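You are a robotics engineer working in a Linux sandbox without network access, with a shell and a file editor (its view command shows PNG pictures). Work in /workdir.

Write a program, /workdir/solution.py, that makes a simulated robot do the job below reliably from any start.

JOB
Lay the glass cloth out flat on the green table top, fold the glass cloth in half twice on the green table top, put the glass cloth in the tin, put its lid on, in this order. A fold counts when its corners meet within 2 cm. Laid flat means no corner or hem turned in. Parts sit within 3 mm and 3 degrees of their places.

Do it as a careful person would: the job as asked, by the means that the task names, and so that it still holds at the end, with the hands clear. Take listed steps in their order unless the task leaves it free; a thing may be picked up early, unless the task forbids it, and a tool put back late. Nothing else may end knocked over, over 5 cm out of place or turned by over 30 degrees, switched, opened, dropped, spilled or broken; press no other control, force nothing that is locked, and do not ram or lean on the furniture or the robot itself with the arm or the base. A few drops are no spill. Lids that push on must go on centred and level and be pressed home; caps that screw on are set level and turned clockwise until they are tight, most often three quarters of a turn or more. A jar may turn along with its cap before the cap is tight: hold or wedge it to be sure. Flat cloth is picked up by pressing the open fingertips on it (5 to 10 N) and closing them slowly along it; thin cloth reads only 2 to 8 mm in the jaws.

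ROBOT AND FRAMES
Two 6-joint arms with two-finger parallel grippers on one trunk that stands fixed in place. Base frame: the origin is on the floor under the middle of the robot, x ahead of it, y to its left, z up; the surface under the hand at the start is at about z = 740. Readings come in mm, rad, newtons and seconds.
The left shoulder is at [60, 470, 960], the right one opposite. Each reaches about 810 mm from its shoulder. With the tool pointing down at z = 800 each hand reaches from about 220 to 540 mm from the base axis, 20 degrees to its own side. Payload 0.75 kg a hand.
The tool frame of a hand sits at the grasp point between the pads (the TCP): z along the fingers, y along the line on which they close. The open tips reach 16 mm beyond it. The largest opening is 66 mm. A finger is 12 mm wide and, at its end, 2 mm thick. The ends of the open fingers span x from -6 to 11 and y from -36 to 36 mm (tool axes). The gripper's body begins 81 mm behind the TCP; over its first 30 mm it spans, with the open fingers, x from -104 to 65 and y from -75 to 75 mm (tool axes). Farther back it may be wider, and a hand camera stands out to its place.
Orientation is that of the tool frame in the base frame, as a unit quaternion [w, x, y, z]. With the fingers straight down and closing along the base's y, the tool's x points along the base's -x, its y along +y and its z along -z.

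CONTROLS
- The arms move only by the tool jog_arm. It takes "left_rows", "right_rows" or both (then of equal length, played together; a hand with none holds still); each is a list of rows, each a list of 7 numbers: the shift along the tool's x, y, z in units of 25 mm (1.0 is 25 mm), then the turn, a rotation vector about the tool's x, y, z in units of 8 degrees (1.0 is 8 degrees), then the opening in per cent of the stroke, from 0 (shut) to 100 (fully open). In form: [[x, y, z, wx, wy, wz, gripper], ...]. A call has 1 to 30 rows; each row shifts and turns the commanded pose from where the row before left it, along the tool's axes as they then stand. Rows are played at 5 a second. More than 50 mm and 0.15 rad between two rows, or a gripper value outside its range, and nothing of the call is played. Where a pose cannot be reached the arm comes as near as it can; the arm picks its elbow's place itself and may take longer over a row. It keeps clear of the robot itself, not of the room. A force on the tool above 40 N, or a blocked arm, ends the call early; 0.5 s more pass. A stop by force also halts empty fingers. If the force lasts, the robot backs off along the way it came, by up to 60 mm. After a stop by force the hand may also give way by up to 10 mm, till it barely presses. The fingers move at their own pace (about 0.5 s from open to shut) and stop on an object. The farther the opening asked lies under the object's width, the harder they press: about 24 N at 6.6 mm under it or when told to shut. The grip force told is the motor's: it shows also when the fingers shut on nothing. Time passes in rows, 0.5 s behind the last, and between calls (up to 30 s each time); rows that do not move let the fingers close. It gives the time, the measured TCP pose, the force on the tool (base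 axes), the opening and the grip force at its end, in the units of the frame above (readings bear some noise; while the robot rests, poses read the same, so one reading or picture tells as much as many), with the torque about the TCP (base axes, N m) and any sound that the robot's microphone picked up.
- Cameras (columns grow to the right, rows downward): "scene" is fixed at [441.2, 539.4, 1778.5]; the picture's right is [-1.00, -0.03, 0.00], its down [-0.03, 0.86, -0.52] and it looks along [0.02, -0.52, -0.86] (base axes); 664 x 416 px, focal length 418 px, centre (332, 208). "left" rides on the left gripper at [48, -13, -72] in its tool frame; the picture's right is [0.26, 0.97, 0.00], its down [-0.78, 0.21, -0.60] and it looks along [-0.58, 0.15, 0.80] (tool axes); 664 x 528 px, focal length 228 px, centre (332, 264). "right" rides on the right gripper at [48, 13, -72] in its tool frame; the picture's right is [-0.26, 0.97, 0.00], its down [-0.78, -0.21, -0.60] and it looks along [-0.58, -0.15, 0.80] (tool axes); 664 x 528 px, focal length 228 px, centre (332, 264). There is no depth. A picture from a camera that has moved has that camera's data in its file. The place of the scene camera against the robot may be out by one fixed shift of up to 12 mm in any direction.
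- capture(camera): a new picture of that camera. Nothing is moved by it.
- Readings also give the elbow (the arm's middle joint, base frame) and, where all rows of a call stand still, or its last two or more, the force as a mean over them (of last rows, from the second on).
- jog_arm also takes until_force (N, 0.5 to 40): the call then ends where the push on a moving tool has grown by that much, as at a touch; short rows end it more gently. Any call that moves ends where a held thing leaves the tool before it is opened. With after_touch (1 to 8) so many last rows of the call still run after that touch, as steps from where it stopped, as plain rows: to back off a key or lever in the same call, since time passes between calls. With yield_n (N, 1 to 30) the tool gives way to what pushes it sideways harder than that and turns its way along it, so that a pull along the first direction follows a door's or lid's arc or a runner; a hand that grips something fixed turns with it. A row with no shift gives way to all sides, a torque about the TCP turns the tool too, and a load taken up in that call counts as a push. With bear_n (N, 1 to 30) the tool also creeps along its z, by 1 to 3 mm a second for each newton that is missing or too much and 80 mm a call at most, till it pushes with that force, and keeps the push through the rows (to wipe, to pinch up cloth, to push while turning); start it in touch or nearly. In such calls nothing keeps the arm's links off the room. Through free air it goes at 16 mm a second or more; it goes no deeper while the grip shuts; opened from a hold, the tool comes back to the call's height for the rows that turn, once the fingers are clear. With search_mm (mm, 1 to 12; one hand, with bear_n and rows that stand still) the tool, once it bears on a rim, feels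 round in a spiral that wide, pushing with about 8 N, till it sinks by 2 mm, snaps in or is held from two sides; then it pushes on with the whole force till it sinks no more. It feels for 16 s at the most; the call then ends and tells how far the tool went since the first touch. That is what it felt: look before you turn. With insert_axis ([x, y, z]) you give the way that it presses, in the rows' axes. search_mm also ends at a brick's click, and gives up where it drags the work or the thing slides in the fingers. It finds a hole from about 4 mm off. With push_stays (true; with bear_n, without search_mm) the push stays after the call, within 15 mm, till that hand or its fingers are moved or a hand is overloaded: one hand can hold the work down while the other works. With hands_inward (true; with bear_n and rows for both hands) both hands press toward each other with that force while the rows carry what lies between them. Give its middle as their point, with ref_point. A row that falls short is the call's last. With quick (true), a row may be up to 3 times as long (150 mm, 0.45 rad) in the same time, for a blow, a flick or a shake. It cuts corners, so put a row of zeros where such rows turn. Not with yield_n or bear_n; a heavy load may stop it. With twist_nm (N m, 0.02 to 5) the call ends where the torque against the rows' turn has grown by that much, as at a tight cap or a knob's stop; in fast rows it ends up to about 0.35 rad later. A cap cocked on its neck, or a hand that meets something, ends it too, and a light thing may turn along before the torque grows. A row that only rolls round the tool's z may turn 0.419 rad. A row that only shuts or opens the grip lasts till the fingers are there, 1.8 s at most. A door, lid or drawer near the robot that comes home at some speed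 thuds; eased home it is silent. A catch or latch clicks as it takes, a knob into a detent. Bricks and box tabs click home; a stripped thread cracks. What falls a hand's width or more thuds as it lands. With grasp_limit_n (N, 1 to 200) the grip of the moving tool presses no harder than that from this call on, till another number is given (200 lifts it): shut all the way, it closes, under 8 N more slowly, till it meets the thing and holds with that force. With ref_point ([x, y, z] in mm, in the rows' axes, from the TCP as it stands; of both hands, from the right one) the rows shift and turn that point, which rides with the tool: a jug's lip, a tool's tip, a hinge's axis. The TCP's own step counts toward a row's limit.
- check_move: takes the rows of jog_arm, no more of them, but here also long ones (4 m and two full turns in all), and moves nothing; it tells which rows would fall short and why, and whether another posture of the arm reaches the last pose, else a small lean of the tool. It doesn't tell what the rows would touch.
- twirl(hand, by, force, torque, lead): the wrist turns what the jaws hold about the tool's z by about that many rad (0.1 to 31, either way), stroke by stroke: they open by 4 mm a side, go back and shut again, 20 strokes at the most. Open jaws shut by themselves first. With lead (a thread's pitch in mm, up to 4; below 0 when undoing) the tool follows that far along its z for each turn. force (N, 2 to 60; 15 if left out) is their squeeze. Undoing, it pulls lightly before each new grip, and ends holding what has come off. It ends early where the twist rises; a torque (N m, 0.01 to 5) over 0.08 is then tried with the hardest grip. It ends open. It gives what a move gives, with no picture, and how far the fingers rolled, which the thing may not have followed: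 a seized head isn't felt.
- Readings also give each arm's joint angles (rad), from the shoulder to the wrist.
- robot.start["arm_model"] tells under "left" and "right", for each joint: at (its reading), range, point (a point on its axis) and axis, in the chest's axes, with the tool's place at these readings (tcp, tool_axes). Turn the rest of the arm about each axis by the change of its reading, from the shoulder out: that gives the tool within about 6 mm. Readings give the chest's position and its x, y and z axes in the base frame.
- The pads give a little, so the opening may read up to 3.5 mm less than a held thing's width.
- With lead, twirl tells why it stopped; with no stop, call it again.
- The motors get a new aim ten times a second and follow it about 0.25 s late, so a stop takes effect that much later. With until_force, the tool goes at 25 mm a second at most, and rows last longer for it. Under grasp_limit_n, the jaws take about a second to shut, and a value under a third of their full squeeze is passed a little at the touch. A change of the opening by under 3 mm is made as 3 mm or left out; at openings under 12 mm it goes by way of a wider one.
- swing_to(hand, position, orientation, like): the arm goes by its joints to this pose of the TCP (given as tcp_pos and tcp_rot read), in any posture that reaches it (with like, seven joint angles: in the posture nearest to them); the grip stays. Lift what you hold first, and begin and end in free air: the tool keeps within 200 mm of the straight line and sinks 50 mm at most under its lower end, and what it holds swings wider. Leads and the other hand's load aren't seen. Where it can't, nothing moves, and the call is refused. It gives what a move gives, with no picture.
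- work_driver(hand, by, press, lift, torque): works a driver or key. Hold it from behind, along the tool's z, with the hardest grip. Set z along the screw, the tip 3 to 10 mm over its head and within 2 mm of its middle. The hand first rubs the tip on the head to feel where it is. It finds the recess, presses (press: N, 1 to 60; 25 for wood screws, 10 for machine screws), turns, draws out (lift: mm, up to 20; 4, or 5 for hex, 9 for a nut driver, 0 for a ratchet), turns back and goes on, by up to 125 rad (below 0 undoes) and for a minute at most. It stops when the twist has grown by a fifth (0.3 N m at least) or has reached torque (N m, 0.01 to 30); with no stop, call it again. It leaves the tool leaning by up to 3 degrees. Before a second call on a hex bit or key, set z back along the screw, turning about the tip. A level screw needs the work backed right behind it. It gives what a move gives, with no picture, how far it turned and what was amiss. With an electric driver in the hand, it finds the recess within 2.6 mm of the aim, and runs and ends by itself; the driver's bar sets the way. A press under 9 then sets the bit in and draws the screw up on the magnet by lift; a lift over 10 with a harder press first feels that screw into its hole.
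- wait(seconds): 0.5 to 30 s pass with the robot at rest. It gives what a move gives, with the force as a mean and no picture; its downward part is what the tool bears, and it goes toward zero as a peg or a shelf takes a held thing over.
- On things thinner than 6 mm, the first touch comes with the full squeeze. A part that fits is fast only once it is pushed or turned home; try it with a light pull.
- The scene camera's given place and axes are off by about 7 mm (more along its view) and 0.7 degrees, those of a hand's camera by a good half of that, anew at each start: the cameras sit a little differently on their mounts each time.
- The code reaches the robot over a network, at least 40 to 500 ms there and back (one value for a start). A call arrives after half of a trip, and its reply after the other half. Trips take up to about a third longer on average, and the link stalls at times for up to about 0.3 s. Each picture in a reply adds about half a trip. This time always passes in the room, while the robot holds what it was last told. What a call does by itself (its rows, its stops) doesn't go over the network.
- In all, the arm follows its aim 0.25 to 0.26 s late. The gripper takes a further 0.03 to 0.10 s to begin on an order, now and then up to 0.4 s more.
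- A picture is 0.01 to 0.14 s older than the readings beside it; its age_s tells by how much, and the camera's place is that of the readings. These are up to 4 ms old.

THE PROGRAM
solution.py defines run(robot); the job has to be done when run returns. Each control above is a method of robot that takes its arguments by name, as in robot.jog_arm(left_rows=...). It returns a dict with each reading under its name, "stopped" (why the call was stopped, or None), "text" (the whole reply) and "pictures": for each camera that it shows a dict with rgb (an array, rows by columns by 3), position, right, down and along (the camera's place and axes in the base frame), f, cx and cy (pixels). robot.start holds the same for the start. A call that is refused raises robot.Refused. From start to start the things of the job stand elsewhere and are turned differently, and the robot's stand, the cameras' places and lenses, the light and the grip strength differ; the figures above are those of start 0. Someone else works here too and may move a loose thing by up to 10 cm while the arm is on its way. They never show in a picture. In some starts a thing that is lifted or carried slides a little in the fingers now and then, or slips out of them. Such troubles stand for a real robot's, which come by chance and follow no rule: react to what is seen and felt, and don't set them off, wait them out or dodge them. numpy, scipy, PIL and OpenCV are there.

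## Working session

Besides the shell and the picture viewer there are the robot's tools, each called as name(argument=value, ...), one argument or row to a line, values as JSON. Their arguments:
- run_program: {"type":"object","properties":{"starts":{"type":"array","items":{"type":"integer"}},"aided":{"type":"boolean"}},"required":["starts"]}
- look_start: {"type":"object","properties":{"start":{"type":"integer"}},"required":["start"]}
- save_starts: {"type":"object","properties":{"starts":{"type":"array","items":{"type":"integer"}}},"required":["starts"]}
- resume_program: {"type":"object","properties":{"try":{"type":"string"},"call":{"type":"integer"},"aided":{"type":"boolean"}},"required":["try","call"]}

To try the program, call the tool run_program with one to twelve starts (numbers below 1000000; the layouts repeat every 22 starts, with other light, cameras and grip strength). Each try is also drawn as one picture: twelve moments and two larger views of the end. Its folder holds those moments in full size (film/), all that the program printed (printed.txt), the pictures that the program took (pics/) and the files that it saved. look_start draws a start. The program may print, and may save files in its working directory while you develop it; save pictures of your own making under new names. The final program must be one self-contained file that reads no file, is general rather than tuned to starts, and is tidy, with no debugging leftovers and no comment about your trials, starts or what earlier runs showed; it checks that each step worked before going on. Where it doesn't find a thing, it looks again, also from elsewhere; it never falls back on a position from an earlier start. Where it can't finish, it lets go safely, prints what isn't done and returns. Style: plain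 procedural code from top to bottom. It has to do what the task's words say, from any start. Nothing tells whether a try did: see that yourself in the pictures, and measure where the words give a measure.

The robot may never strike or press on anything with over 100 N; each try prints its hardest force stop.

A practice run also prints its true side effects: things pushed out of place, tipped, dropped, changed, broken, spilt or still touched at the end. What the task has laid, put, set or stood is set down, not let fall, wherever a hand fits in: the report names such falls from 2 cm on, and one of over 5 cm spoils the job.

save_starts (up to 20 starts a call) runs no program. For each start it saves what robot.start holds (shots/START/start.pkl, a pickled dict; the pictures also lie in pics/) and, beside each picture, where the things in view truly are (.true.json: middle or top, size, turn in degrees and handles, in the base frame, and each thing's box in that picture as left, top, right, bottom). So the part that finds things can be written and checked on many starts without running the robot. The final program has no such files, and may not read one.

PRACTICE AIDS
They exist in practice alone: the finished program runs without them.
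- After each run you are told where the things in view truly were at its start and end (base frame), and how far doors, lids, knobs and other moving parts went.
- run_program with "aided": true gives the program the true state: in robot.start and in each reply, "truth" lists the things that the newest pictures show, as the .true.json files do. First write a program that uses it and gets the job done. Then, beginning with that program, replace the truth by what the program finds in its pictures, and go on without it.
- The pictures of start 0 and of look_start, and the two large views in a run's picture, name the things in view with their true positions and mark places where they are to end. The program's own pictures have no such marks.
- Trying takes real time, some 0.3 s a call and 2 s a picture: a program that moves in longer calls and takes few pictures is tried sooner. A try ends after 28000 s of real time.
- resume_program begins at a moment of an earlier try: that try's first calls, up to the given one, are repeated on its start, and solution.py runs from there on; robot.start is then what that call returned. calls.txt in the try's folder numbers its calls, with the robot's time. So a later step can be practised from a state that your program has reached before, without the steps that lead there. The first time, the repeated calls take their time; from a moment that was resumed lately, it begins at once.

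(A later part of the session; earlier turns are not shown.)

```bash
cd /workdir; cat dev/parts/p5*
```

```text
# ---------------------------------------------------------------- handling the cloth

NEAR_HEM = 258.0
SWEEP = 10.0
CARRYING_ANGLES = np.mgrid[-120:121:10, -40:81:5, -40:41:10].reshape(3, -1)
CARRYING_AXES = tool_axes(*CARRYING_ANGLES)
# By what is pinched: its layers, the opening, the outer fingertip's inset and the least inset of the fingers' middle.
PINCHES = {"corner": (1, 32.0, -3.0, 9.0), "sheet": (1, 43.0, 0.0, 12.0),
           "strip": (2, 44.0, 0.0, 17.0), "pad": (4, 48.0, -12.0, 20.0)}


def survey(centre=None):
    """Look at the whole cloth with both hands; returns its plan."""
    for attempt in range(4):
        if centre is None:
            if attempt:
                park(HANDS)
            view = table_view([snap("scene")], state["top"].mean(axis=0), 510, 3.0)
            if view["outline"] is None or view["area"] < 0.08 * CLOTH ** 2:
                continue
            centre = view["centre"]
        travel({hand: viewpoint(hand, at(centre + [0, SIDE[hand] * 125], TABLE), 370,
                                heading=-SIDE[hand] * 90, low=15) for hand in HANDS})
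        view = table_view([snap(camera) for camera in HANDS + ("scene",)], centre, 330, 1.5)
        true_cloth("survey")  #D
        if view["outline"] is None or view["area"] < 0.12 * CLOTH ** 2:
            centre = None
        elif np.linalg.norm(view["centre"] - centre) > 70 and attempt < 3:
            centre = view["centre"]
        else:
            return view
    raise Unfinished("the cloth is nowhere to be seen")


def spot_at(place, inward, edges, kind, care=1.0, **more):
    """How to pinch the cloth at a place on its outline, inside the edges that have these inward bearings.

    The fingers close along the last edge; care tells how much that matters.
    """
    layers, opening, margin, inset = PINCHES[kind]
    return dict(more, place=place, inward=inward, edges=np.array([direction(edge) for edge in edges]),
                heading=edges[-1], layers=layers, care=care, opening=opening, margin=margin, inset=inset)


def corner_spot(corner, toward, kind="corner", **options):
    """A spot in a corner, with the fingers closing along that edge which runs nearer to the bearing toward."""
    inward = corner["inward"]
    turn = np.copysign(45, wrapped(toward - inward))
    return dict(corner, **spot_at(corner["place"], inward, [inward + turn, inward - turn], kind, **options))


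def hem_spots(left, right, **options):
    """The spots at which the hands take a hem by its corners."""
    run = bearing(left["place"] - right["place"])
    return {"left": corner_spot(left, run + 180, **options), "right": corner_spot(right, run, **options)}


def pinch_place(spot, axes=None):
    """The place between the open fingertips."""
    closing = direction(spot["heading"] + 90 if axes is None else bearing(axes[:, 1]))
    insets = np.maximum(spot["margin"] + spot["opening"] / 2 * np.abs(spot["edges"] @ closing), spot["inset"])
    return spot["place"] + insets @ spot["edges"]


def plan_pinch(spots):
    """The tool axes with which the hands can pinch their spots together and their cost, or None."""
    turn, tilt = (grid.ravel() for grid in np.meshgrid(np.arange(-180, 180, 5), np.arange(-20, 41, 4)))
    tips, ways = {}, {}
    for hand, spot in spots.items():
        tips[hand] = at(pinch_place(spot), TABLE)
        heading = spot["heading"] + turn
        costs = (tilt ** 2 / 30 + 0.3 * np.abs(tilt)
                 + spot["care"] * np.abs(wrapped(turn, 180))
                 + 0.15 * np.maximum(np.abs(wrapped(heading - azimuth(hand, tips[hand]))) - 75, 0))
        ways[hand] = postures(hand, tips[hand], tool_axes(heading, tilt), costs, 12)
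    return keep_apart(tips, ways)


def over(spot, axes):
    return at(pinch_place(spot, axes), TABLE + 75) - at(axes[:, 2], 0) * 60, axes, STROKE


def to_middle_line(view, spot, place):
    """The step along a spot's edge from a place on it to the cloth's middle line, which runs beside a stripe.

    It is nil for spots that are not meant to lie on that line.
    """
    if "stripe" not in spot:
        return np.zeros(2)
    steps = np.arange(-21, 21.1, 0.5)[:, None] * spot["stripe"]
    profile = gaussian_filter1d(redness(view, place + STRIPE / 2 * spot["stripe"] + steps, spot["inward"]), 5)
    note("stripe", steps[np.argmax(profile)] @ spot["stripe"], 100 * profile.max(), 100 * np.median(profile))  #D
    return steps[np.argmax(profile)] * (profile.max() > np.median(profile) + 0.02)


def spot_below(hand, spot):
    """Find the corner or edge of a spot again from close by. Returns the spot as seen, or None."""
    view, inward = table_view([snap(hand)], spot["place"], 110, 0.7), direction(spot["inward"])
    costs = [(distance(c["place"], spot["place"]) + 0.3 * c["angles"][:2].mean()
              + 0.3 * abs(wrapped(c["inward"] - spot["inward"])), k, c)
             for k, c in enumerate(corners_of(view, widest=160))
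             if distance(c["place"], spot["place"]) < 40 and abs(wrapped(c["inward"] - spot["inward"])) < 60]
    draw("hover" + hand[0], view, [spot["place"]], [(c["place"], c["place"] + 20 * direction(c["inward"])) for _, _, c in sorted(costs)[:1]])  #D
    note("corner", hand, spot["place"], costs and min(costs)[2])  #D
    if costs and len(spot["edges"]) == 2:
        return dict(spot, place=min(costs)[2]["place"])
    if view["outline"] is None or not view["seen"].any():
        return None
    offsets = view["outline"][view["seen"]] - spot["place"]
    nearest = offsets[np.argmin(np.linalg.norm(offsets, axis=1))]
    place = spot["place"] + nearest @ inward * inward
    return dict(spot, place=place + to_middle_line(view, spot, place)) if np.linalg.norm(nearest) < 18 else None


def holds_cloth(hand):
    return 0.35 < grip_width(hand) < 14


def upward_force(hand):
    return state["readings"].get(hand + "_mean force", state["readings"][hand + "_force"])[2]


def press(places, floor=TABLE):
    """Lower the fingertips from just over a floor until they push on it.

    An arm gives way both up and outward, so its aim sinks and draws in alike.
    """
    free = {hand: upward_force(hand) for hand in places}
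    out = {hand: place - state["shoulder"][hand][:2] for hand, place in places.items()}
    spring = {hand: (np.linalg.norm(out[hand]) / 430) ** 2 for hand in places}
    depths = {hand: 5 * spring[hand] - 1 for hand in places}
    for _ in range(4):
        move({hand: (at(places[hand] - 0.6 * (depths[hand] + 2) * unit(out[hand]), floor - depths[hand]), None, None)
              for hand in places}, speed=50, rest=3)
        weak = [hand for hand in places if upward_force(hand) - free[hand] < 5]
        note("pressed", {hand: (pose_of(hand)[0] - at(place, TABLE), upward_force(hand) - free[hand]) for hand, place in places.items()})  #D
        if not weak:
            break
        depths.update({hand: depths[hand] + 2 + 2 * spring[hand] for hand in weak})


def close_slowly(spots):
    """Close the fingers a little with each row, so that the cloth rises between them.

    Two hands draw together meanwhile, lest their inner fingers tug at the cloth between them.
    Returns by how much.
    """
    tips, drift = {hand: aim_of(hand)[0] for hand in spots}, {}
    for hand, spot in spots.items():
        closing = at(direction(bearing(aim_of(hand)[1][:, 1])), 0)
        toward = unit(tips.get(OTHER[hand], tips[hand]) - tips[hand])
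        drift[hand] = (spot["opening"] / 2 - 2) * (closing @ toward) * closing - UP
    for _ in range(2):
        if follow({hand: [(tips[hand] + share * drift[hand], None, min(spot["opening"] * (1 - share) + 24 * share, state["opening"][hand] * STROKE / 100))
                          for share in np.linspace(0, 1, 6)[1:]] for hand, spot in spots.items()}):
            break
    move({hand: (None, None, 14) for hand in spots})
    set_grip(spots, 0)
    return drift


def pinch(spots, axes):
    """Press the open fingertips on the cloth and close them.

    A first descent shows how far the arms trail; the second comes the same way and allows for it.
    """
    def descend(places, **options):
        follow({hand: [(at(place + 9 * direction(azimuth(hand, place) + 90), TABLE + 42),
                        axes[hand], spots[hand]["opening"]), (at(place, TABLE + 24), None, None),
                       (at(place, TABLE + 11 + 2 * spots[hand]["layers"]), None, None)]
                for hand, place in places.items()}, speed=130, **options)

    aims = {hand: pinch_place(spot, axes[hand]) for hand, spot in spots.items()}
    descend(aims)
    places = {hand: 2 * aim - pose_of(hand)[0][:2] for hand, aim in aims.items()}
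    astray = dict(places)
    for _ in range(4):
        descend(astray, rest=3)
        note("landing", {hand: pose_of(hand)[0] - at(aim, TABLE) for hand, aim in aims.items()})  #D
        press(astray)
        for hand in list(astray):
            spot, shot = spots[hand], snap(hand)
            state["pinched at"][hand] = tip = pose_of(hand)[0][:2]
            miss = to_middle_line(table_view([shot], tip, 70, 0.7), spot, tip - spot["inset"] * spot["edges"][-1])
            if np.linalg.norm(miss) < 2.6:
                del astray[hand]
            else:
                astray[hand] = places[hand] = places[hand] + 0.8 * miss
        if not astray:
            break
    drift = close_slowly(spots)
    note("closed", {hand: (pose_of(hand)[0] - at(aim, TABLE), grip_width(hand), wrapped(heading_of(axes[hand]) - spots[hand]["heading"], 180)) for hand, aim in aims.items()})  #D
    move({hand: (at(place + drift[hand][:2], TABLE + 12), None, None) for hand, place in places.items()}, speed=60)


def take(spots):
    """Look closely at spots and pinch them. Returns whether all are held."""
    axes, _ = plan_pinch(spots) or (None, None)
    if not axes or not travel({hand: over(spots[hand], axes[hand]) for hand in spots}, height=865.0):
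        return False
    seen = {hand: spot_below(hand, spot) for hand, spot in spots.items()}
    if not all(seen.values()):
        state["failed"] += [spots[hand]["place"] for hand in spots if not seen[hand]]
        return False
    spots = seen
    if not all(within_reach(hand, at(pinch_place(spot, axes[hand]), TABLE), axes[hand])
               for hand, spot in spots.items()):
        axes, _ = plan_pinch(spots) or (None, None)
        if not axes:
            return False
    pinch(spots, axes)
    for _ in range(2):
        empty = [hand for hand in spots if not holds_cloth(hand)]
        if not empty:
            break
        note("EMPTY", empty)  #D
        move({hand: over(spots[hand], axes[hand]) for hand in empty})
        for hand in empty:
            spot = spot_below(hand, spots[hand]) or spots[hand]
            spots[hand] = dict(spot, opening=min(spot["opening"] + 6, STROKE), inset=spot["inset"] + 4)
        pinch({hand: spots[hand] for hand in empty}, axes)
    if all(holds_cloth(hand) for hand in spots):
        state["failed"] = []
        return True
    state["failed"] += [spots[hand]["place"] for hand in spots if not holds_cloth(hand)]
    let_go(spots)
    return False


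def draw_up(hands, floor=TABLE):
    """Raise the open fingers out of the cloth, and part the hands if they are close."""
    tips = {hand: at(aim_of(hand)[0], floor + 90) for hand in hands}
    room = {hand: 40 * unit(tips[hand] - tips.get(OTHER[hand], tips[hand])) for hand in hands}
    follow({hand: [(drawn_in(hand, tip, aim_of(hand)[1]), None, None)
                   for tip in (tips[hand] - 40 * UP, tips[hand] + room[hand] * (hands_apart() < 220))]
            for hand in hands}, speed=150)


def let_go(hands, floor=TABLE):
    """Open the fingers just over a floor and draw them up."""
    move({hand: (at(aim_of(hand)[0], floor + 4 + 17 * abs(aim_of(hand)[1][2, 1])), None, None)
          for hand in hands}, speed=100)
    set_grip(hands, 42)
    draw_up(hands, floor)


def unpinch(outward, opening):
    """Press the held pleats on the table and draw them out flat, each toward its hand's outward way."""
    places = {hand: aim_of(hand)[0][:2] for hand in outward}
    move({hand: (at(place, TABLE + 12), None, None) for hand, place in places.items()}, speed=100, rest=3)
    press(places)
    tips = {hand: aim_of(hand)[0] for hand in outward}
    follow({hand: [(tips[hand] + at(share * (opening / 2 + SWEEP) * way, 0), None, 13 + share * (opening - 10))
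                   for share in np.linspace(0, 1, 7)[1:]] for hand, way in outward.items()}, rest=2)
    draw_up(outward)


def sweep_out():
    """Let go of a hem and brush its corners outward."""
    tips = {hand: aim_of(hand)[0][:2] for hand in HANDS}
    move({hand: (at(tips[hand], TABLE + 3), None, None) for hand in HANDS}, speed=100)
    set_grip(HANDS, 24)
    move({hand: (at(tips[hand] + 38 * unit(tips[hand] - tips[OTHER[hand]]), TABLE + 8), None, None)
          for hand in HANDS}, speed=70)
    draw_up(HANDS)


def slide(start, shift, floor=TABLE):
    """Press the open fingertips on the cloth at start and slide it over the floor."""
    for hand in sorted(HANDS, key=lambda hand: -SIDE[hand] * (start[1] + shift[1] / 2)):
        heading = azimuth(hand, start)
        tilts = [least_tilt(hand, at(place, floor), heading, margin=8) for place in (start, start + shift)]
        if None not in tilts:
            park([OTHER[hand]])
            travel({hand: (at(start, floor + 90), tool_axes(heading, max(tilts)), 50)})
            move({hand: (at(start, floor + 20), None, None)}, speed=100, rest=3)
            press({hand: start}, floor)
            follow({hand: [(aim_of(hand)[0] + at(shift, 0), None, None),
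                           (at(start + shift, floor + 90), None, None)]}, speed=60)
            return
    raise Unfinished("the cloth is out of reach")


def plan_carry(stations, start=None, upright=True):
    """Paths through stations (tips by hand) that twist the held cloth least, and their cost.

    The hands stand upright if they can, or else keep their tilt. Stations out of reach
    are left out; the cost is then endless.
    """
    def run_of(tips):
        return bearing(tips["left"] - tips["right"]) if len(tips) == 2 else 0.0

    poses = dict(start or {hand: aim_of(hand) for hand in stations[0]})
    paths, total = {hand: [] for hand in poses}, 0.0
    first_run = run_of({hand: tip for hand, (tip, _) in poses.items()})
    grip = {hand: heading_of(axes) - first_run for hand, (_, axes) in poses.items()}
    tilts = {hand: 0.0 if upright else np.degrees(np.arcsin(axes[2, 0])) for hand, (_, axes) in poses.items()}
    for tips in stations:
        ways = {}
        for hand, (last_tip, last_axes) in poses.items():
            wanted = grip[hand] + run_of(tips)
            candidates = about_z(wanted) @ CARRYING_AXES
            weights = [0.35, 0, 0.25 if tips[hand][2] > TABLE + 45 else 2.0]
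            costs = (0.4 * angle_between(candidates, tool_axes(wanted, tilts[hand])) + weights @ np.abs(CARRYING_ANGLES)
                     + 0.25 * angle_between(candidates, last_axes))
            unwinding = np.abs(wrist_roll(hand, tips[hand], candidates) - wrist_roll(hand, last_tip, last_axes))
            ways[hand] = postures(hand, tips[hand], candidates, np.where(unwinding < 130, costs, np.inf))
        plan = keep_apart(tips, ways)
        total += plan[1] if plan else np.inf
        if plan:
            for hand in poses:
                poses[hand] = tips[hand], plan[0][hand]
                paths[hand].append((*poses[hand], None))
    return paths, total


def carry(stations, speed, **options):
    """Take the held cloth through stations. Returns whether it is still held."""
    paths, _ = plan_carry(stations, **options)
    if all(paths.values()):
        follow(paths, speed)
    return all(holds_cloth(hand) for hand in paths)


def dragging(ends, back, drop, floor=TABLE):
    """Stations on which cloth that hangs down by drop is dragged out from ends + back to ends."""
    return [{hand: at(end[:2] + share * np.asarray(back), floor + 7 + rise * drop)
             for hand, end in ends.items()} for share, rise in
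            ((1.0, 1.11), (0.98, 1.02), (0.75, 0.82), (0.5, 0.55), (0.25, 0.24), (0.1, 0.07), (0.03, 0.01), (0, 0))]


def abreast(x, z, span):
    """Tips for both hands holding a hem crosswise, z over the table."""
    return {hand: np.array([x, state["middle"] + SIDE[hand] * span / 2, TABLE + z]) for hand in HANDS}


def hands_apart():
    return np.linalg.norm(pose_of("left")[0] - pose_of("right")[0])


# ---------------------------------------------------------------- laying it flat

def lies_flat(view, leeway):
    """Whether the cloth is a full square with straight hems and all its corners out."""
    corners = view["area"] > 0.9 * CLOTH ** 2 and rectangle(view, 0)
    note("flat?", corners and [np.array([c[k] for c in corners]) for k in ("side", "missing", "bend")])  #D
    return (bool(corners) and view["area"] > (1.015 - 0.004 * leeway) * CLOTH ** 2
            and all(corner["side"] > CLOTH - 5 - leeway and corner["missing"] < 11 + leeway
                    and corner["bend"] < 7 + leeway for corner in corners))


def bluntness(corner):
    return np.maximum(corner["angles"] - 95, 0).mean()


def failures_at(corner):
    """A cost for each time that pinching has failed there."""
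    return 20 * sum(distance(corner["place"], place) < 25 for place in state["failed"])


def likely_hems(view, luck):
    """The pairs of corners that most likely end one hem, the best first.

    In a heap the corners nearest the robot lie free. After the cloth has been laid,
    the corners that hung down (far: 1, near: -1) are cleaner than those that were held.
    """
    corners, around = corners_of(view), len(view["outline"])
    heaped = view["area"] < 0.45 * CLOTH ** 2
    for corner in corners:
        ahead = corner["place"][0] - view["centre"][0]
        corner["doubt"] = luck() + failures_at(corner) + (
            0.5 * bluntness(corner) + 0.4 * ahead if heaped else bluntness(corner) - 0.025 * ahead * state["hung"])
    options = []
    for left in corners:
        for right in corners:
            gap = left["place"] - right["place"]
            apart = abs(wrapped(left["index"] - right["index"], around)) / around
            askew = abs(wrapped(bearing(gap) - 90))
            if 60 < np.linalg.norm(gap) < CLOTH + 25 and askew < 115:
                options.append((left["doubt"] + right["doubt"] + 0.2 * askew
                                + 200 * max(abs(apart - 0.24) - 0.06, 0),
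                                hem_spots(left, right, care=0.3 if heaped else 1.0)))
    options.sort(key=lambda option: option[0])
    note("options", [(o[0], o[1]["left"]["place"], o[1]["right"]["place"]) for o in options[:3]])  #D
    draw("survey", view, [c["place"] for c in corners], [(o[1]["left"]["place"], o[1]["right"]["place"]) for o in options[:1]])  #D
    return [hem for _, hem in options[:5]]


def length_of(hem):
    return np.linalg.norm(hem["left"]["place"] - hem["right"]["place"])


def pull_corner(pulls):
    """Do the cheapest of the pulls (cost, corner, where to) that a hand can."""
    for _, corner, end in sorted(pulls, key=lambda pull: pull[0] + failures_at(pull[1])):
        if (end[0] < NEAR_HEM + 55 or square_distance(end, state["tin"]) < TIN_HALF + 35
                or square_distance(end, state["lid"]) < LID_HALF + 25):
            continue
        spot, stations = corner_spot(corner, corner["inward"], care=0.1), [at(end, TABLE + 20)]
        for hand in sorted(HANDS, key=lambda hand: -SIDE[hand] * (corner["place"][1] + end[1])):
            plan = plan_pinch({hand: spot})
            if plan and plan_carry([{hand: stations[0]}], {hand: over(spot, plan[0][hand])[:2]})[1] < np.inf:
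                note("pull", hand, corner["place"], end)  #D
                park([OTHER[hand]])
                if take({hand: spot}):
                    carry([{hand: tip} for tip in [aim_of(hand)[0] + 35 * UP] + stations], 120)
                    let_go([hand])
                return
    raise Unfinished("the cloth is out of reach")


def part_corners(view, hem):
    """Draw one end of a hem away from the other, so that there is room for both hands."""
    pulls = []
    for hand, corner in hem.items():
        for angle in range(0, 360, 20):
            for length in (90, 130):
                end = corner["place"] + length * direction(angle)
                gain = (np.linalg.norm(end - hem[OTHER[hand]]["place"])
                        + 0.3 * np.linalg.norm(end - view["centre"]))
                remote = np.linalg.norm(end - [360.0, state["middle"] / 2])
                pulls.append((bluntness(corner) - gain + 0.3 * remote, corner, end))
    pull_corner(pulls)


def fetch_cloth(view, luck):
    """Draw the cloth by one corner toward where both hands reach it."""
    way = np.array([410.0, state["middle"] / 2]) - view["centre"]
    way = way if np.linalg.norm(way) > 40 else 90 * direction(180 + 10 * luck())
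    pull_corner([(0.3 * bluntness(corner) - (corner["place"] - view["centre"]) @ unit(way) + luck(),
                  corner, np.maximum(corner["place"] + way + 25 * unit(way), [NEAR_HEM + 60, -np.inf]))
                 for corner in corners_of(view, widest=165)])


def stretch_hem():
    """Lift the cloth clear of the table and part the hands until its hem is just taut.

    Returns how far apart they are then, or None if the cloth slips out.
    """
    tips = {hand: aim_of(hand)[0] for hand in HANDS}
    span = min(hands_apart() - 8, CLOTH - 75)
    middle = (tips["left"] + tips["right"]) / 2
    lifted = {hand: middle + span / 2 * unit(tips[hand] - middle) + 80 * UP for hand in HANDS}
    held = carry([lifted, abreast(440, 200, span), abreast(440, 400, span)], 220)
    while held and span < CLOTH + 40:
        span += 24 if span < CLOTH - 100 else 12
        held = carry([abreast(440, 400, span)], 120)
        note("span", span, hands_apart(), span - hands_apart())  #D
        if held and span - hands_apart() > 14:
            return hands_apart() + 2
    return span if held else None


def lay_out(span, inward, short):
    """Drag the hanging cloth onto the table, toward the robot or away from it, and let go.

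    Laid short, its far hem ends up nearer the robot. Returns about where its centre lies.
    """
    near = NEAR_HEM + 10
    if inward:
        runs = [(x, near) for x in range(520 if short else 700, 400, -20)]
    else:
        runs = [(NEAR_HEM - 12, x) for x in range(610, 400, -15)]
    for start, end in runs:
        stations = dragging(abreast(end, 0, span), [start - end, 0], CLOTH - 10)
        if plan_carry([stations[0], stations[-1]])[1] < 260:
            break
    note("lay", start, end)  #D
    if not carry(stations[:1], 200):
        return set_down()
    true_cloth("hang", True)  #D
    if carry(stations[1:], 200):
        if PINCHES["corner"][2] < 0:
            sweep_out()
        else:
            unpinch({hand: direction(SIDE[hand] * 90) for hand in HANDS}, PINCHES["corner"][1])
    else:
        let_go(HANDS)
    return np.array([end + (1 if inward else -1) * min(abs(start - end), CLOTH) / 2, state["middle"]])


def set_down():
    """After a slip, put back what a hand has barely lifted, or drag it out so that its corners come to show."""
    note("SLIPPED", {hand: (pose_of(hand)[0], grip_width(hand)) for hand in HANDS})  #D
    holding = [hand for hand in HANDS if holds_cloth(hand)]
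    if len(holding) != 1:
        return let_go(holding) if holding else None
    hand, empty = holding[0], OTHER[holding[0]]
    tip, axes = aim_of(empty)
    move({empty: (drawn_in(empty, tip + [0, 60 * SIDE[empty], 60], axes), None, STROKE)})
    if aim_of(hand)[0][2] < TABLE + 170:
        carry([{hand: at(state["pinched at"][hand], TABLE + 20)}], 120)
    else:
        park([empty])
        end = {hand: np.array([NEAR_HEM + 45, state["middle"] + 20 * SIDE[hand]])}
        carry(dragging(end, [330, 0], 1.25 * CLOTH), 200)
    let_go([hand])


def spread(view, luck):
    """One step toward a flat cloth: hang it by a hem and drag it out, or draw it to where that can be done.

    Returns about where it lies then, or None.
    """
    hems, centre = likely_hems(view, luck), view["centre"]
    hem = next((hem for hem in hems if plan_pinch(hem)), None)
    opened, may_pull = view["area"] > 0.6 * CLOTH ** 2, state["pulls"] < 2
    if hems and length_of(hems[0]) < 150 and abs(centre[1] - state["middle"] / 2) < 170 and may_pull:
        part_corners(view, hems[0])
        state["pulls"] += 1
    elif hem is None or not opened and hem is not hems[0] and may_pull:
        fetch_cloth(view, luck)
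        centre, state["hung"], state["pulls"] = None, 0, state["pulls"] + 1
    elif take(hem):
        run = hem["left"]["place"] - hem["right"]["place"]
        inward = not opened or (centre - hem["right"]["place"]) @ [run[1], -run[0]] > 0
        span = stretch_hem()
        centre = lay_out(span, inward, hem is not hems[0]) if span else set_down()
        state["hung"], state["pulls"] = 1 if inward else -1, 0
    return centre
```

```bash
cd /workdir; cat dev/parts/p7*; cat dev/dbg.py
```

```text
# ---------------------------------------------------------------- into the tin

TIN_FLOOR = 744.0


def pad_spot(corner):
    return corner_spot(corner, 0.0, "pad", care=3.0)


def lay_in_tin(corner):
    """Pinch the folded cloth at the corner where all its layers join and drag it out along the tin's diagonal.

    Returns whether it got as far as the tin.
    """
    spot = pad_spot(corner)
    park(["left"])
    measure_tin(state["tin"])
    if not take({"right": spot}):
        return False
    tip, axes = aim_of("right")
    drop = CLOTH / np.sqrt(2) - distance(pinch_place(spot), spot["place"])
    high = TIN_RIM + drop + 45
    if not carry([{"right": at(tip[:2] + shift * direction(spot["inward"]), z)}
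                  for shift, z in ((5, TABLE + 50), (60, TABLE + 150), (110, TABLE + drop), (120, high))], 110):
        return False
    pairs("PADHANG"); snap("right")  #D
    grip = heading_of(axes) - spot["inward"] - 180
    for _ in range(3):
        tin = state["tin"]
        way = min(tin[2] + 45 + 90 * np.arange(4),
                  key=lambda way: abs(wrapped(way + grip - azimuth("right", tin)))
                  + 0.3 * abs(wrapped(way - spot["inward"] - 180)))
        end = tin[:2] + (drop - CLOTH / np.sqrt(8) + 6) * direction(way)
        stations = dragging({"right": end}, (10 - drop) * direction(way), drop, TIN_FLOOR + 3)
        move({"right": (at(stations[0]["right"], high), tool_axes(way + grip), None)}, speed=130, rest=3)
        found = find(snap("right"), "tin", tin)
        if not found or distance(found[0][:2], tin[:2]) < 12:
            break
        state["tin"] = found[0]
    pairs("OVERTIN")  #D
    carry(stations, 110)
    pairs("INTIN"); snap("right")  #D
    let_go(["right"], TIN_FLOOR + 6)
    return True


def lies_in_tin():
    """Look into the tin and draw in what hangs over its rim. Returns whether the cloth is in it."""
    for _ in range(4):
        measure_tin(state["tin"])
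        tin = state["tin"]
        view = table_view([snap("right")], tin, 230, 1.0, TIN_RIM)
        draw("tin", view); pairs("TIN")  #D
        if view["outline"] is None or square_distance(view["centre"], tin) > TIN_HALF:
            return False
        off_centre = square_distance(view["outline"], tin)
        note("in tin", off_centre.max(), view["area"] / CLOTH ** 2)  #D
        if off_centre.max() < TIN_HALF - 2:
            return True
        outward = unit(view["outline"][off_centre > TIN_HALF - 3].mean(axis=0) - tin[:2])
        pull = min(off_centre.max() - TIN_HALF + 30, 70)
        slide(tin[:2] + pull / 2 * outward, -pull * outward, TIN_FLOOR)
    raise Unfinished("the cloth hangs over the tin's rim")


# ---------------------------------------------------------------- putting the lid on

SEATED = 41.0


def seen_from_above(kind, near, lift=0.0, tin=None):
    """The place (x, y, yaw) and lift of the tin or lid as the right hand's camera alone has them, or None.

    A tin (place, lift) under the lid may show beside it.
    """
    shot = snap("right")
    edge = blue_blobs(shot)[1]
    edge = edge[square_distance(on_plane(shot, edge, lift + (TIN_RIM if kind == "tin" else LID_PLATE)), near) < 135]
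    true_thing("tin"); true_thing("tin lid")  #D
    if len(edge) < 100:
        return None
    off_tin = hull_distance(project(shot, solid("tin", *tin)), edge) if tin else np.inf

    def misfits(values):
        off = hull_distance(project(shot, solid(kind, values, values[3])), edge)
        return np.r_[np.minimum(off, off_tin), (values[3] - lift) / 2]

    fit = least_squares(misfits, np.r_[near, lift], loss="soft_l1", f_scale=0.5)
    note("above", kind, fit.x, np.percentile(np.abs(fit.fun), [50, 75, 90]), len(edge))  #D
    return fit.x[:3], fit.x[3]


def lower_lid(tip, axes):
    """Bring the gripped lid down to that pose. Returns whether it has sunk into the tin.

    Each descent comes the same way and allows for what the last one missed by; the first stays over the rim.
    """
    aim, turned, aside = tip, axes, at(9 * direction(azimuth("right", tip) + 90), 0)
    for clear in (12, 0, 0, 0, 0):
        follow({"right": [(aim_of("right")[0] + 16 * UP, None, None), (aim + aside + (30 + clear) * UP, turned, None),
                          (aim + (14 + clear) * UP, None, None), (aim + clear * UP, None, None)]}, speed=70, rest=2)
        reached, lie = pose_of("right")
        miss = tip + clear * UP - reached
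        note("lowered", clear, miss, heading_of(lie) - heading_of(axes), angle_between(lie, axes), upward_force("right"))  #D
        if not holds_knob("right") or not clear and np.linalg.norm(miss[:2]) < 0.8 and abs(miss[2]) < 3:
            break
        aim = aim + np.clip(miss, [-12, -12, -4], 12)
        turned = about_z(wrapped(heading_of(axes) - heading_of(lie))) @ turned
    return holds_knob("right") and miss[2] > -5


def hand_lid_over():
    """Put the lid where the right hand gets at it. Returns its place."""
    park(HANDS)
    lid = locate("lid")
    if distance(lid[:2], meeting_place()[:2]) > 40 and lid[1] > meeting_place()[1] - 40:
        lid = shift_lid("left", lid, [meeting_place()])
        park(["left"])
    return lid


def meeting_place():
    return np.array([345.0, max(0.0, beside_tin() + LID_HALF + 22), 0.0])


def move_lid(lid, lift, goal):
    """Take the lid and set it on the tin at goal. If it does not sink in, it goes back on the table.

    Returns whether it lies on the tin.
    """
    hovered = take_knob("right", lid, lift)
    if lift:
        goal = goal + np.r_[hovered[:2] - lid[:2], wrapped(hovered[2] - lid[2], 90)]
    lid = (seen_from_above("lid", hovered, lift) or [hovered])[0]
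    start, axes = pose_of("right")
    turn = about_z(wrapped(goal[2] - lid[2], 90))
    tip = at(goal, SEATED - 1 - lift) + turn @ (start - at(lid, 0))
    if not lift:
        gap = square_distance(solid("lid", lid)[:, :2], goal).min() - TIN_HALF - 35
        beside = start + max(gap, 0) * at(unit(goal[:2] - lid[:2]), 0)
        follow({"right": [(aim_of("right")[0] + 28 * UP, None, None), (beside + 24 * UP, None, None),
                          (at(beside, tip[2] + 32), None, None), (tip + 28 * UP, turn @ axes, None)]}, speed=150)
    seated = holds_knob("right") and lower_lid(tip, turn @ axes)
    if not seated and holds_knob("right"):
        back = at(meeting_place(), start[2] - lift)
        follow({"right": [(tip + 35 * UP, None, None), (at(back, tip[2] + 35), None, None),
                          (back - 5 * UP, None, None)]}, speed=100)
    set_grip(["right"], STROKE)
    move({"right": (aim_of("right")[0] + 80 * UP, None, None)}, speed=150)
    return seated


def go_to_lookout(lookout):
    """Always by the same way, so that the arm comes to rest alike."""
    tip, axes, _ = lookout
    follow({"right": [(tip + [0, 20, -40], about_z(6) @ axes, STROKE), lookout]}, rest=2)


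def put_lid_on():
    """Put the lid on the tin and shift it until, seen from one and the same place, it lies where the tin stands."""
    lid = None
    for attempt in range(7):
        if lid is None:
            lid, lift = hand_lid_over(), 0.0
            measure_tin(state["tin"])
            lookout = viewpoint("right", at(state["tin"], TIN_RIM), 380)
            go_to_lookout(lookout)
            tin, rim = seen_from_above("tin", state["tin"]) or (state["tin"], 0.0)
        seated = move_lid(lid, lift, tin)
        go_to_lookout(lookout)
        seen = seated and seen_from_above("lid", tin, rim + SEATED, (tin, rim))
        lid, lift = seen[0] if seen else None, SEATED
        note("LID", seen and (lid - tin, seen[1] - rim))  #D
        if seen and distance(lid[:2], tin[:2]) < 1.2 + 0.15 * attempt and abs(lid[2] - tin[2]) < 1.5:
            return
    raise Unfinished("the lid does not sit square on the tin")


# ---- debugging only
import pickle as _pk, time as _tm, os as _os
_D={'caps':[],'t0':_tm.time(),'truth':{},'log':None}
def _fmt(x):
    if isinstance(x,np.ndarray): return '['+' '.join(_fmt(v) for v in x)+']'
    if isinstance(x,(float,np.floating)): return '%.1f'%x if abs(x)>=3 else '%.2f'%x
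    if isinstance(x,(list,tuple)): return '('+' '.join(_fmt(v) for v in x)+')'
    if isinstance(x,dict): return ' '.join('%s=%s'%(k,_fmt(v)) for k,v in x.items())
    return str(x)
def note(*a):
    if _D['log'] is None: _D['log']=open(_os.environ.get('DLOG','log.txt'),'a')
    _D['log'].write('%5.1f '%state.get('readings',{}).get('time',0)+' '.join(_fmt(x) for x in a)+'\n'); _D['log'].flush()
def posture(R):
    h,r,t=Rotation.from_matrix(R@np.diag([-1.,1,-1])).as_euler('ZXY',degrees=True); return 'hd %.0f tl %.0f ro %.0f'%(h,-t,r)
def trace(hands):
    r=state['readings']; _D['calls']=_D.get('calls',0)+1
    for h in hands:
        p,R=pose_of(h); a=aim_of(h)[0]
        note('  .',h[0],p,'lag',p-a,posture(R),'F',np.array(r[h+'_force']),'g',r[h+'_grip_width'],'w%.0f'%(_tm.time()-_D['t0']))
def record(camera,reply):
    for t in reply.get('truth') or []:
        if 'centre' in t: _D['truth'][t['name']]=t
    _D['caps'].append(dict(cam=camera,truth=reply.get('truth'),read={k:v for k,v in state['readings'].items() if k not in('pictures','text','truth','arm_model')},pic={k:v for k,v in reply['pictures'][camera].items() if k!='rgb'},
       cal=dict(offsets={k:v.copy() for k,v in state['offsets'].items()},mount=dict(state['mount']),tin=state.get('tin'),top=state.get('top'))))
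    _pk.dump(_D['caps'],open('caps.pkl','wb'))
def true_cloth(tag,fresh=False):
    if fresh: record('scene',state['robot'].capture(camera='scene'))
    c=_D['truth'].get('glass cloth')
    if c: note('TRUE',tag,'open',c['lies_open'],'top',c['top_z'],np.array(c['own_corners']).astype(int).tolist())
    return c and np.array(c['own_corners'])
def true_thing(name):
    t=_D['truth'].get(name)
    if t: note('TRUE',name,t['centre'],t['yaw'],'tilt',t['tilt'])
def draw(tag,view,marks=(),lines=()):
    im=view['rgb'].copy(); im[~view['known']]//=2
    def px(p): return tuple(int(round(v)) for v in ((np.array(p[:2])-view['origin'])/view['cell']))
    if view.get('outline') is not None:
        for p in view['outline']: 
            u=px(p)
            if 0<=u[1]<im.shape[0] and 0<=u[0]<im.shape[1]: im[u[1],u[0]]=(255,255,0)
    for m in marks: cv2.circle(im,px(m),3,(255,0,255),1)
    for a,b in lines: cv2.line(im,px(a),px(b),(0,0,255),1)
    c=_D['truth'].get('glass cloth')
    im=cv2.resize(im,(330,330),interpolation=cv2.INTER_AREA if im.shape[0]>330 else cv2.INTER_LINEAR); k=330/view['rgb'].shape[0]
    im=np.ascontiguousarray(im.transpose(1,0,2)[::-1,::-1])
    if c:
        for i,p in enumerate(c['own_corners']):
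            u=px(p); u=(int(330-u[1]*k),int(330-u[0]*k)); cv2.drawMarker(im,u,(0,0,0),cv2.MARKER_CROSS,7); cv2.putText(im,str(i),(u[0]+3,u[1]-3),0,.4,(0,0,0))
    _D['n']=_D.get('n',0)+1
    cv2.imwrite('%s%03d_%s.png'%(_os.environ.get('DPRE','d'),_D['n'],tag),im[...,::-1])
def dump_state(tag):
    d={k:v for k,v in state.items() if k not in('robot','sightings','readings','pressed')}
    d['sightings']=[dict(s,views=[({k:v for k,v in sh.items() if k not in('rgb','smooth','green','blue','white','red')},e) for sh,e in s['views']]) for s in state['sightings']]
    _pk.dump(d,open('state_%s.pkl'%tag,'wb')); note('STATE',tag)
def start_no():
    return int(_os.getcwd().split('start')[-1].split('_')[0])
def resume(robot,path):
    state.clear(); state.update(_pk.load(open(path,'rb'))); state.update(robot=robot,readings=robot.start,adrift=set(HANDS)); state['pinched at']={}
    if not state.get('sightings'): state['sightings']=[]; globals()['calibrate']=lambda:None
    state['aim']={h:read_pose(h) for h in HANDS}
    state['opening']={h:(0. if grip_width(h)<14 else min(100.,grip_width(h)/.65)) for h in HANDS}
def variant(name):
    for k in range(999):
        try: _os.makedirs('/workdir/cnt/%s_%d'%(name,k)); note('VARIANT',k); return k
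        except FileExistsError: pass
def closeup(tag,hand,place,half=70):
    draw(tag,table_view([snap(hand)],np.array(place[:2],float),half,0.5))
def pairs(tag):
    c=true_cloth(tag,True); d=sorted(round(float(np.linalg.norm(c[i]-c[j]))) for i in range(4) for j in range(i))
    note('PAIRS',tag,d[:2] if d[2]>100 and d[1]<100 else d)
_D['limit']=1e9
def out_of_time():
    if state['readings']['time']>_D['limit']: raise Unfinished('debug time limit')
```

resume_program(
  try="013_start9",
  call=150,
  aided=true,
)

```text
start 9: the program ran to its end; ended at 376 s after 95 calls; force stops 0; side effects: none; picture: runs/033_start9/film.png
truly, at the start (base frame, mm): glass cloth middle [476.0, -150.0, 759.0], its own corners [[386.0, -132.0, 741.0], [399.0, -252.0, 741.0], [546.0, -132.0, 741.0], [444.0, -41.0, 741.0]], 24% lying open; green table top top [570.0, -135.0, 740.0], turned 90.0 degrees; tin top [410.0, -480.0, 744.0], turned -90.0 degrees; tin lid middle [408.0, 161.0, 757.0], turned -57.0 degrees; tin middle [410.0, -480.0, 765.0], turned -90.0 degrees
truly, at the end (base frame, mm): glass cloth middle [396.0, -468.0, 754.0], its own corners [[326.0, -559.0, 747.0], [342.0, -551.0, 758.0], [314.0, -523.0, 745.0], [322.0, -561.0, 765.0]], 24% lying open; green table top top [570.0, -135.0, 740.0], turned 90.0 degrees; tin top [410.0, -480.0, 744.0], turned -90.0 degrees; tin lid middle [437.0, 253.0, 757.0], turned -86.0 degrees; tin middle [410.0, -480.0, 765.0], turned -90.0 degrees; tube sleeve middle [363.0, 429.0, 775.0], turned -90.0 degrees; tube sleeve middle [411.0, 429.0, 775.0], turned -90.0 degrees; tube sleeve middle [363.0, 475.0, 775.0], turned -90.0 degrees; tube sleeve middle [411.0, 475.0, 775.0], turned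 -90.0 degrees; blue sample tube middle [459.0, 429.0, 785.0], turned -90.0 degrees; tube sleeve middle [363.0, 521.0, 775.0], turned -90.0 degrees; centrifuge tube rack middle [435.0, 475.0, 755.0], turned -90.0 degrees; red sample tube middle [459.0, 475.0, 785.0], turned -90.0 degrees; tube sleeve middle [411.0, 521.0, 775.0], turned -90.0 degrees
```

```bash
cd /workdir; grep -v '^ *[0-9.]*   \.' runs/033_start9/log.txt | cut -c1-230; ls runs/033_start9 runs/033_start9/pics
```

```text
221.7 VARIANT 1
221.7 WALL 01:14:31
221.7 ends 1.09 0.19
228.2 corner left [422.7 96.6] ()
228.2 stripe -1.50 19.2 3.5
228.2 corner right [426.2 -257.6] ()
228.2 stripe -1.50 18.4 2.83
233.4 landing left=[-3.3 2.66 4.1] right=[-3.0 -0.76 6.3]
235.5 pressed left=([1.11 1.71 3.7] 15.4) right=([-2.25 1.34 1.94] 17.9)
235.5 stripe 4.0 21.3 4.7
235.5 stripe 1.00 19.7 4.0
238.9 landing left=[2.71 0.13 7.0] right=[1.37 2.19 2.04]
240.9 pressed left=([1.23 2.14 3.7] 17.6)
240.9 stripe -1.00 20.9 3.9
251.2 closed left=([1.53 -5.6 3.6] 5.8 0.00) right=([1.69 3.1 1.95] 6.7 0.00)
253.0 TRUE taken open 0.91 top 764.0 ((260 92 745) (265 -255 751) (584 -257 746) (575 97 750))
253.0 grips (2.40 2.40) 331.7
253.0 lay double left=[573.9 76.5 945.0] right=[573.9 -255.2 945.0] [320.0 -40.0] -22.0 331.7 0.00
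259.4 TRUE HANG open 0.07 top 951.0 ((558 88 776) (554 -257 774) (571 -261 770) (577 89 784))
259.4 PAIRS HANG (18 21)
259.4 grips (2.40 2.40)
266.2 TRUE LAID open 0.50 top 761.0 ((535 64 747) (405 -265 741) (408 -267 748) (536 62 755))
266.2 PAIRS LAID (8 8)
273.7 TRUE survey open 0.51 top 755.0 ((545 57 746) (419 -267 741) (423 -269 748) (546 56 755))
273.7 TRUE FOLD1 open 0.51 top 755.0 ((545 57 746) (419 -267 741) (423 -269 748) (546 56 755))
273.7 PAIRS FOLD1 (8 9)
273.7 STATE strip
273.7 folded? ([185.7 349.9 173.8 362.8] [7.9 1.38 5.3 1.54] [0.64 2.69 0.75 4.9])
273.7 ends 0.35 1.08
280.2 corner left [320.0 -43.5] ()
280.2 stripe -7.0 17.6 3.7
280.2 corner right [487.9 -107.2] ()
280.2 stripe 3.00 18.3 3.1
285.7 landing left=[0.50 0.79 6.9] right=[-3.7 -0.11 5.1]
287.8 pressed left=([4.8 -0.08 6.3] 12.6) right=([-2.71 3.4 3.6] 16.6)
287.8 stripe 2.50 13.7 2.92
287.8 stripe -1.00 18.0 3.5
298.5 closed left=([4.2 -10.9 6.5] 3.4 0.00) right=([2.99 3.3 3.2] 8.4 0.00)
299.8 TRUE taken open 0.46 top 761.0 ((537 45 746) (432 -258 741) (436 -259 748) (538 43 754))
299.8 grips (3.1 6.7) 125.8
299.8 lay double left=[515.0 12.9 945.0] right=[515.0 -112.9 945.0] [320.0 -50.0] 0.00 125.8 0.00
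306.7 TRUE HANG open 0.07 top 942.0 ((517 -110 751) (509 -109 750) (499 -121 756) (529 -117 759))
306.7 PAIRS HANG (8 16 17 22 23 30)
306.7 grips (3.1 6.2)
312.4 TRUE LAID open 0.25 top 760.0 ((498 -109 743) (490 -107 742) (485 -119 741) (497 -116 752))
312.4 PAIRS LAID (8 11 13 15 17 17)
323.2 TRUE survey open 0.26 top 766.0 ((503 -111 743) (496 -109 742) (490 -121 741) (502 -118 752))
323.2 TRUE FOLD2 open 0.26 top 766.0 ((503 -111 743) (496 -109 742) (490 -121 741) (502 -118 752))
323.2 PAIRS FOLD2 (7 11 13 15 17 17)
323.2 STATE pad
323.2 WALL 01:21:38
323.2 folded? ([170.2 184.5 179.4 182.9] [4.3 9.4 11.1 8.4] [1.46 4.0 1.05 6.4])
331.5 find right tin (0.20 [405.4 -483.0 0.46]) 120
331.5 TRUE tin (410.0 -480.0 765.0) -90.0 tilt 0
335.9 corner right [313.1 30.8] place=[314.0 44.8] inward=-32.1 index=325 angles=[91.1 97.1 95.5]
340.2 landing right=[3.6 0.42 10.0]
342.2 pressed right=([-0.31 -0.76 4.2] 15.5)
348.2 closed right=([14.4 4.2 4.8] 7.7 0.00)
353.8 TRUE PADHANG open 0.10 top 1048.0 ((474 -72 815) (468 -69 816) (452 -75 812) (486 -85 826))
353.8 PAIRS PADHANG (7 18 21 22 26 38)
360.5 find right tin (0.18 [405.2 -482.4 90.3]) 103
360.5 TRUE OVERTIN open 0.10 top 1069.0 ((278 -590 841) (292 -574 841) (289 -561 840) (273 -596 851))
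360.5 PAIRS OVERTIN (13 13 21 31 31 40)
366.6 TRUE INTIN open 0.23 top 778.0 ((330 -558 752) (347 -549 762) (318 -520 745) (328 -560 771))
366.6 PAIRS INTIN (19 22 24 40 44 49)
374.3 find right tin (0.36 [405.2 -482.7 0.48]) 123
374.3 TRUE tin (410.0 -480.0 765.0) -90.0 tilt 0
374.3 TRUE TIN open 0.24 top 777.0 ((326 -559 747) (342 -551 758) (314 -523 745) (322 -561 765))
374.3 PAIRS TIN (19 21 23 38 42 44)
374.3 in tin 97.9 0.22
374.3 STATE tin
374.3 WALL 01:24:41
runs/033_start9:
calls.txt
caps.pkl
d001_hoverl.png
d002_hoverr.png
d003_round.png
d004_hoverl.png
d005_hoverr.png
d006_round.png
d007_hoverr.png
d008_tin.png
film
film.png
log.txt
pics
printed.txt
solution.py
state_pad.pkl
state_strip.pkl
state_tin.pkl

runs/033_start9/pics:
180_scene.json
180_scene.png
181_left.json
181_left.png
182_right.json
182_right.png
183_scene.json
183_scene.png
187_left.json
187_left.png
188_right.json
188_right.png
193_left.json
193_left.png
194_right.json
194_right.png
197_left.json
197_left.png
203_scene.json
203_scene.png
204_left.json
204_left.png
205_right.json
205_right.png
207_scene.json
207_scene.png
208_left.json
208_left.png
209_right.json
209_right.png
211_scene.json
211_scene.png
216_left.json
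216_left.png
217_right.json
217_right.png
218_scene.json
218_scene.png
219_scene.json
219_scene.png
221_left.json
221_left.png
222_right.json
222_right.png
226_left.json
226_left.png
227_right.json
227_right.png
233_scene.json
233_scene.png
234_left.json
234_left.png
235_right.json
235_right.png
237_scene.json
237_scene.png
238_left.json
238_left.png
239_right.json
239_right.png
241_scene.json
241_scene.png
246_left.json
246_left.png
247_right.json
247_right.png
248_scene.json
248_scene.png
249_scene.json
249_scene.png
252_right.json
252_right.png
254_right.json
254_right.png
258_right.json
258_right.png
265_scene.json
265_scene.png
266_right.json
266_right.png
268_right.json
268_right.png
269_scene.json
269_scene.png
271_scene.json
271_scene.png
272_right.json
272_right.png
277_right.json
277_right.png
278_right.json
278_right.png
279_scene.json
279_scene.png
```

View /workdir/runs/033_start9/film.png

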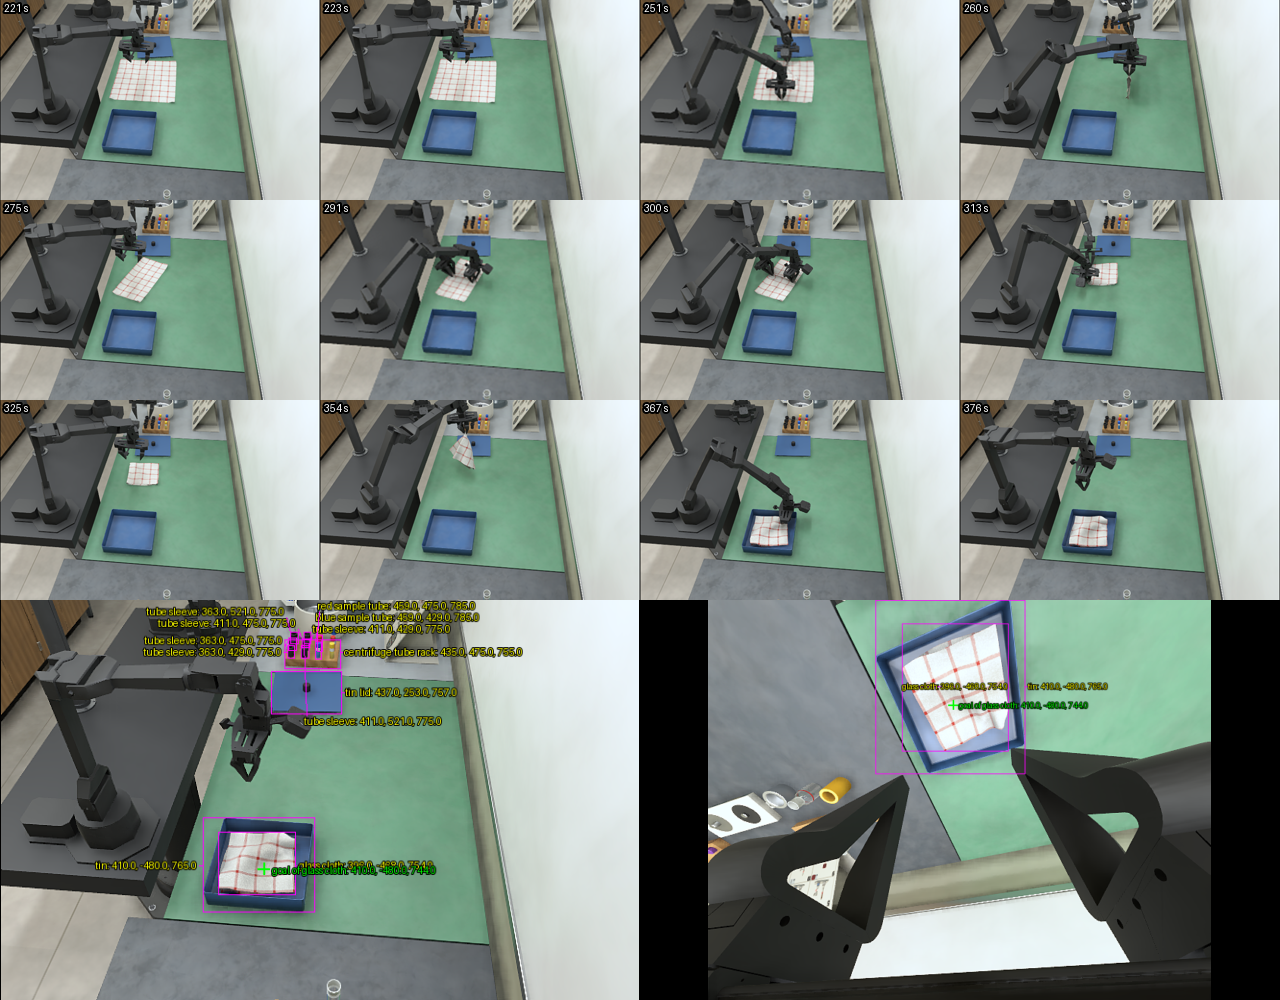

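```bash
cd /workdir
grep -n "" runs/033_start9/calls.txt | sed -n '228,250p' | cut -c1-150; cat dev/build.sh; cat dev/cp.py | head -30
```

```text
228:228 348.2 s jog_arm
229:229 349.4 s jog_arm
230:230 353.8 s jog_arm
231:231 354.2 s capture
232:232 354.7 s capture
233:233 360.5 s jog_arm
234:234 360.8 s capture
235:235 361.4 s capture
236:236 366.6 s jog_arm
237:237 367.0 s capture
238:238 367.6 s capture
239:239 368.8 s jog_arm
240:240 370.4 s jog_arm
241:241 372.1 s jog_arm
242:242 374.3 s jog_arm
243:243 374.7 s capture
244:244 375.4 s capture
245:245 376.0 s capture
#!/bin/bash
# build.sh [final|extra.py]
cd /workdir
if [ "$1" = final ]; then cat dev/parts/p*.py | grep -v '#D$' > solution.py
else cat dev/parts/p*.py dev/dbg.py $1 > solution.py; fi
cp solution.py dev/sol.py; python3 -c "import ast;ast.parse(open('solution.py').read())"
# cp.py out cols scale run:start:time+cam[:...]  first picture of that camera at or after the time
import sys; sys.path.insert(0,'/workdir/dev')
import dl,cv2,numpy as np
ims=[]; sc=float(sys.argv[3])
for a in sys.argv[4:]:
    run,s,*ts=a.split(':'); caps=dl.load('/workdir/runs/%s_start%s'%(run,s))
    for t in ts:
        h={'l':'left','r':'right','s':'scene'}[t[-1]]
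        c=[c for c in caps if c['cam']==h and c['read']['time']>=float(t[:-1])-.06][0]; im=c['pic']['rgb']
        im=cv2.resize(im[30:300,200:540],(664,528),interpolation=cv2.INTER_CUBIC) if h=='scene' else im
        im=cv2.resize(im,None,fx=sc,fy=sc,interpolation=cv2.INTER_AREA)
        cv2.putText(im,'%s %.0f%s'%(s,c['read']['time'],h[0]),(2,12),0,.45,(255,255,0),1); ims.append(im)
dl.grid(ims,int(sys.argv[2]),sys.argv[1])
```

```bash
cd /workdir; python3 - <<'E'
import cv2,numpy as np
r='runs/033_start9/'
ims=[cv2.imread(r+'pics/%s.png'%n) for n in ('246_left','247_right','254_right','266_right','272_right','278_right')]
cv2.imwrite('view/out.png',np.vstack([np.hstack(ims[:3]),np.hstack(ims[3:])]))
E
```

```text
(no output)
```

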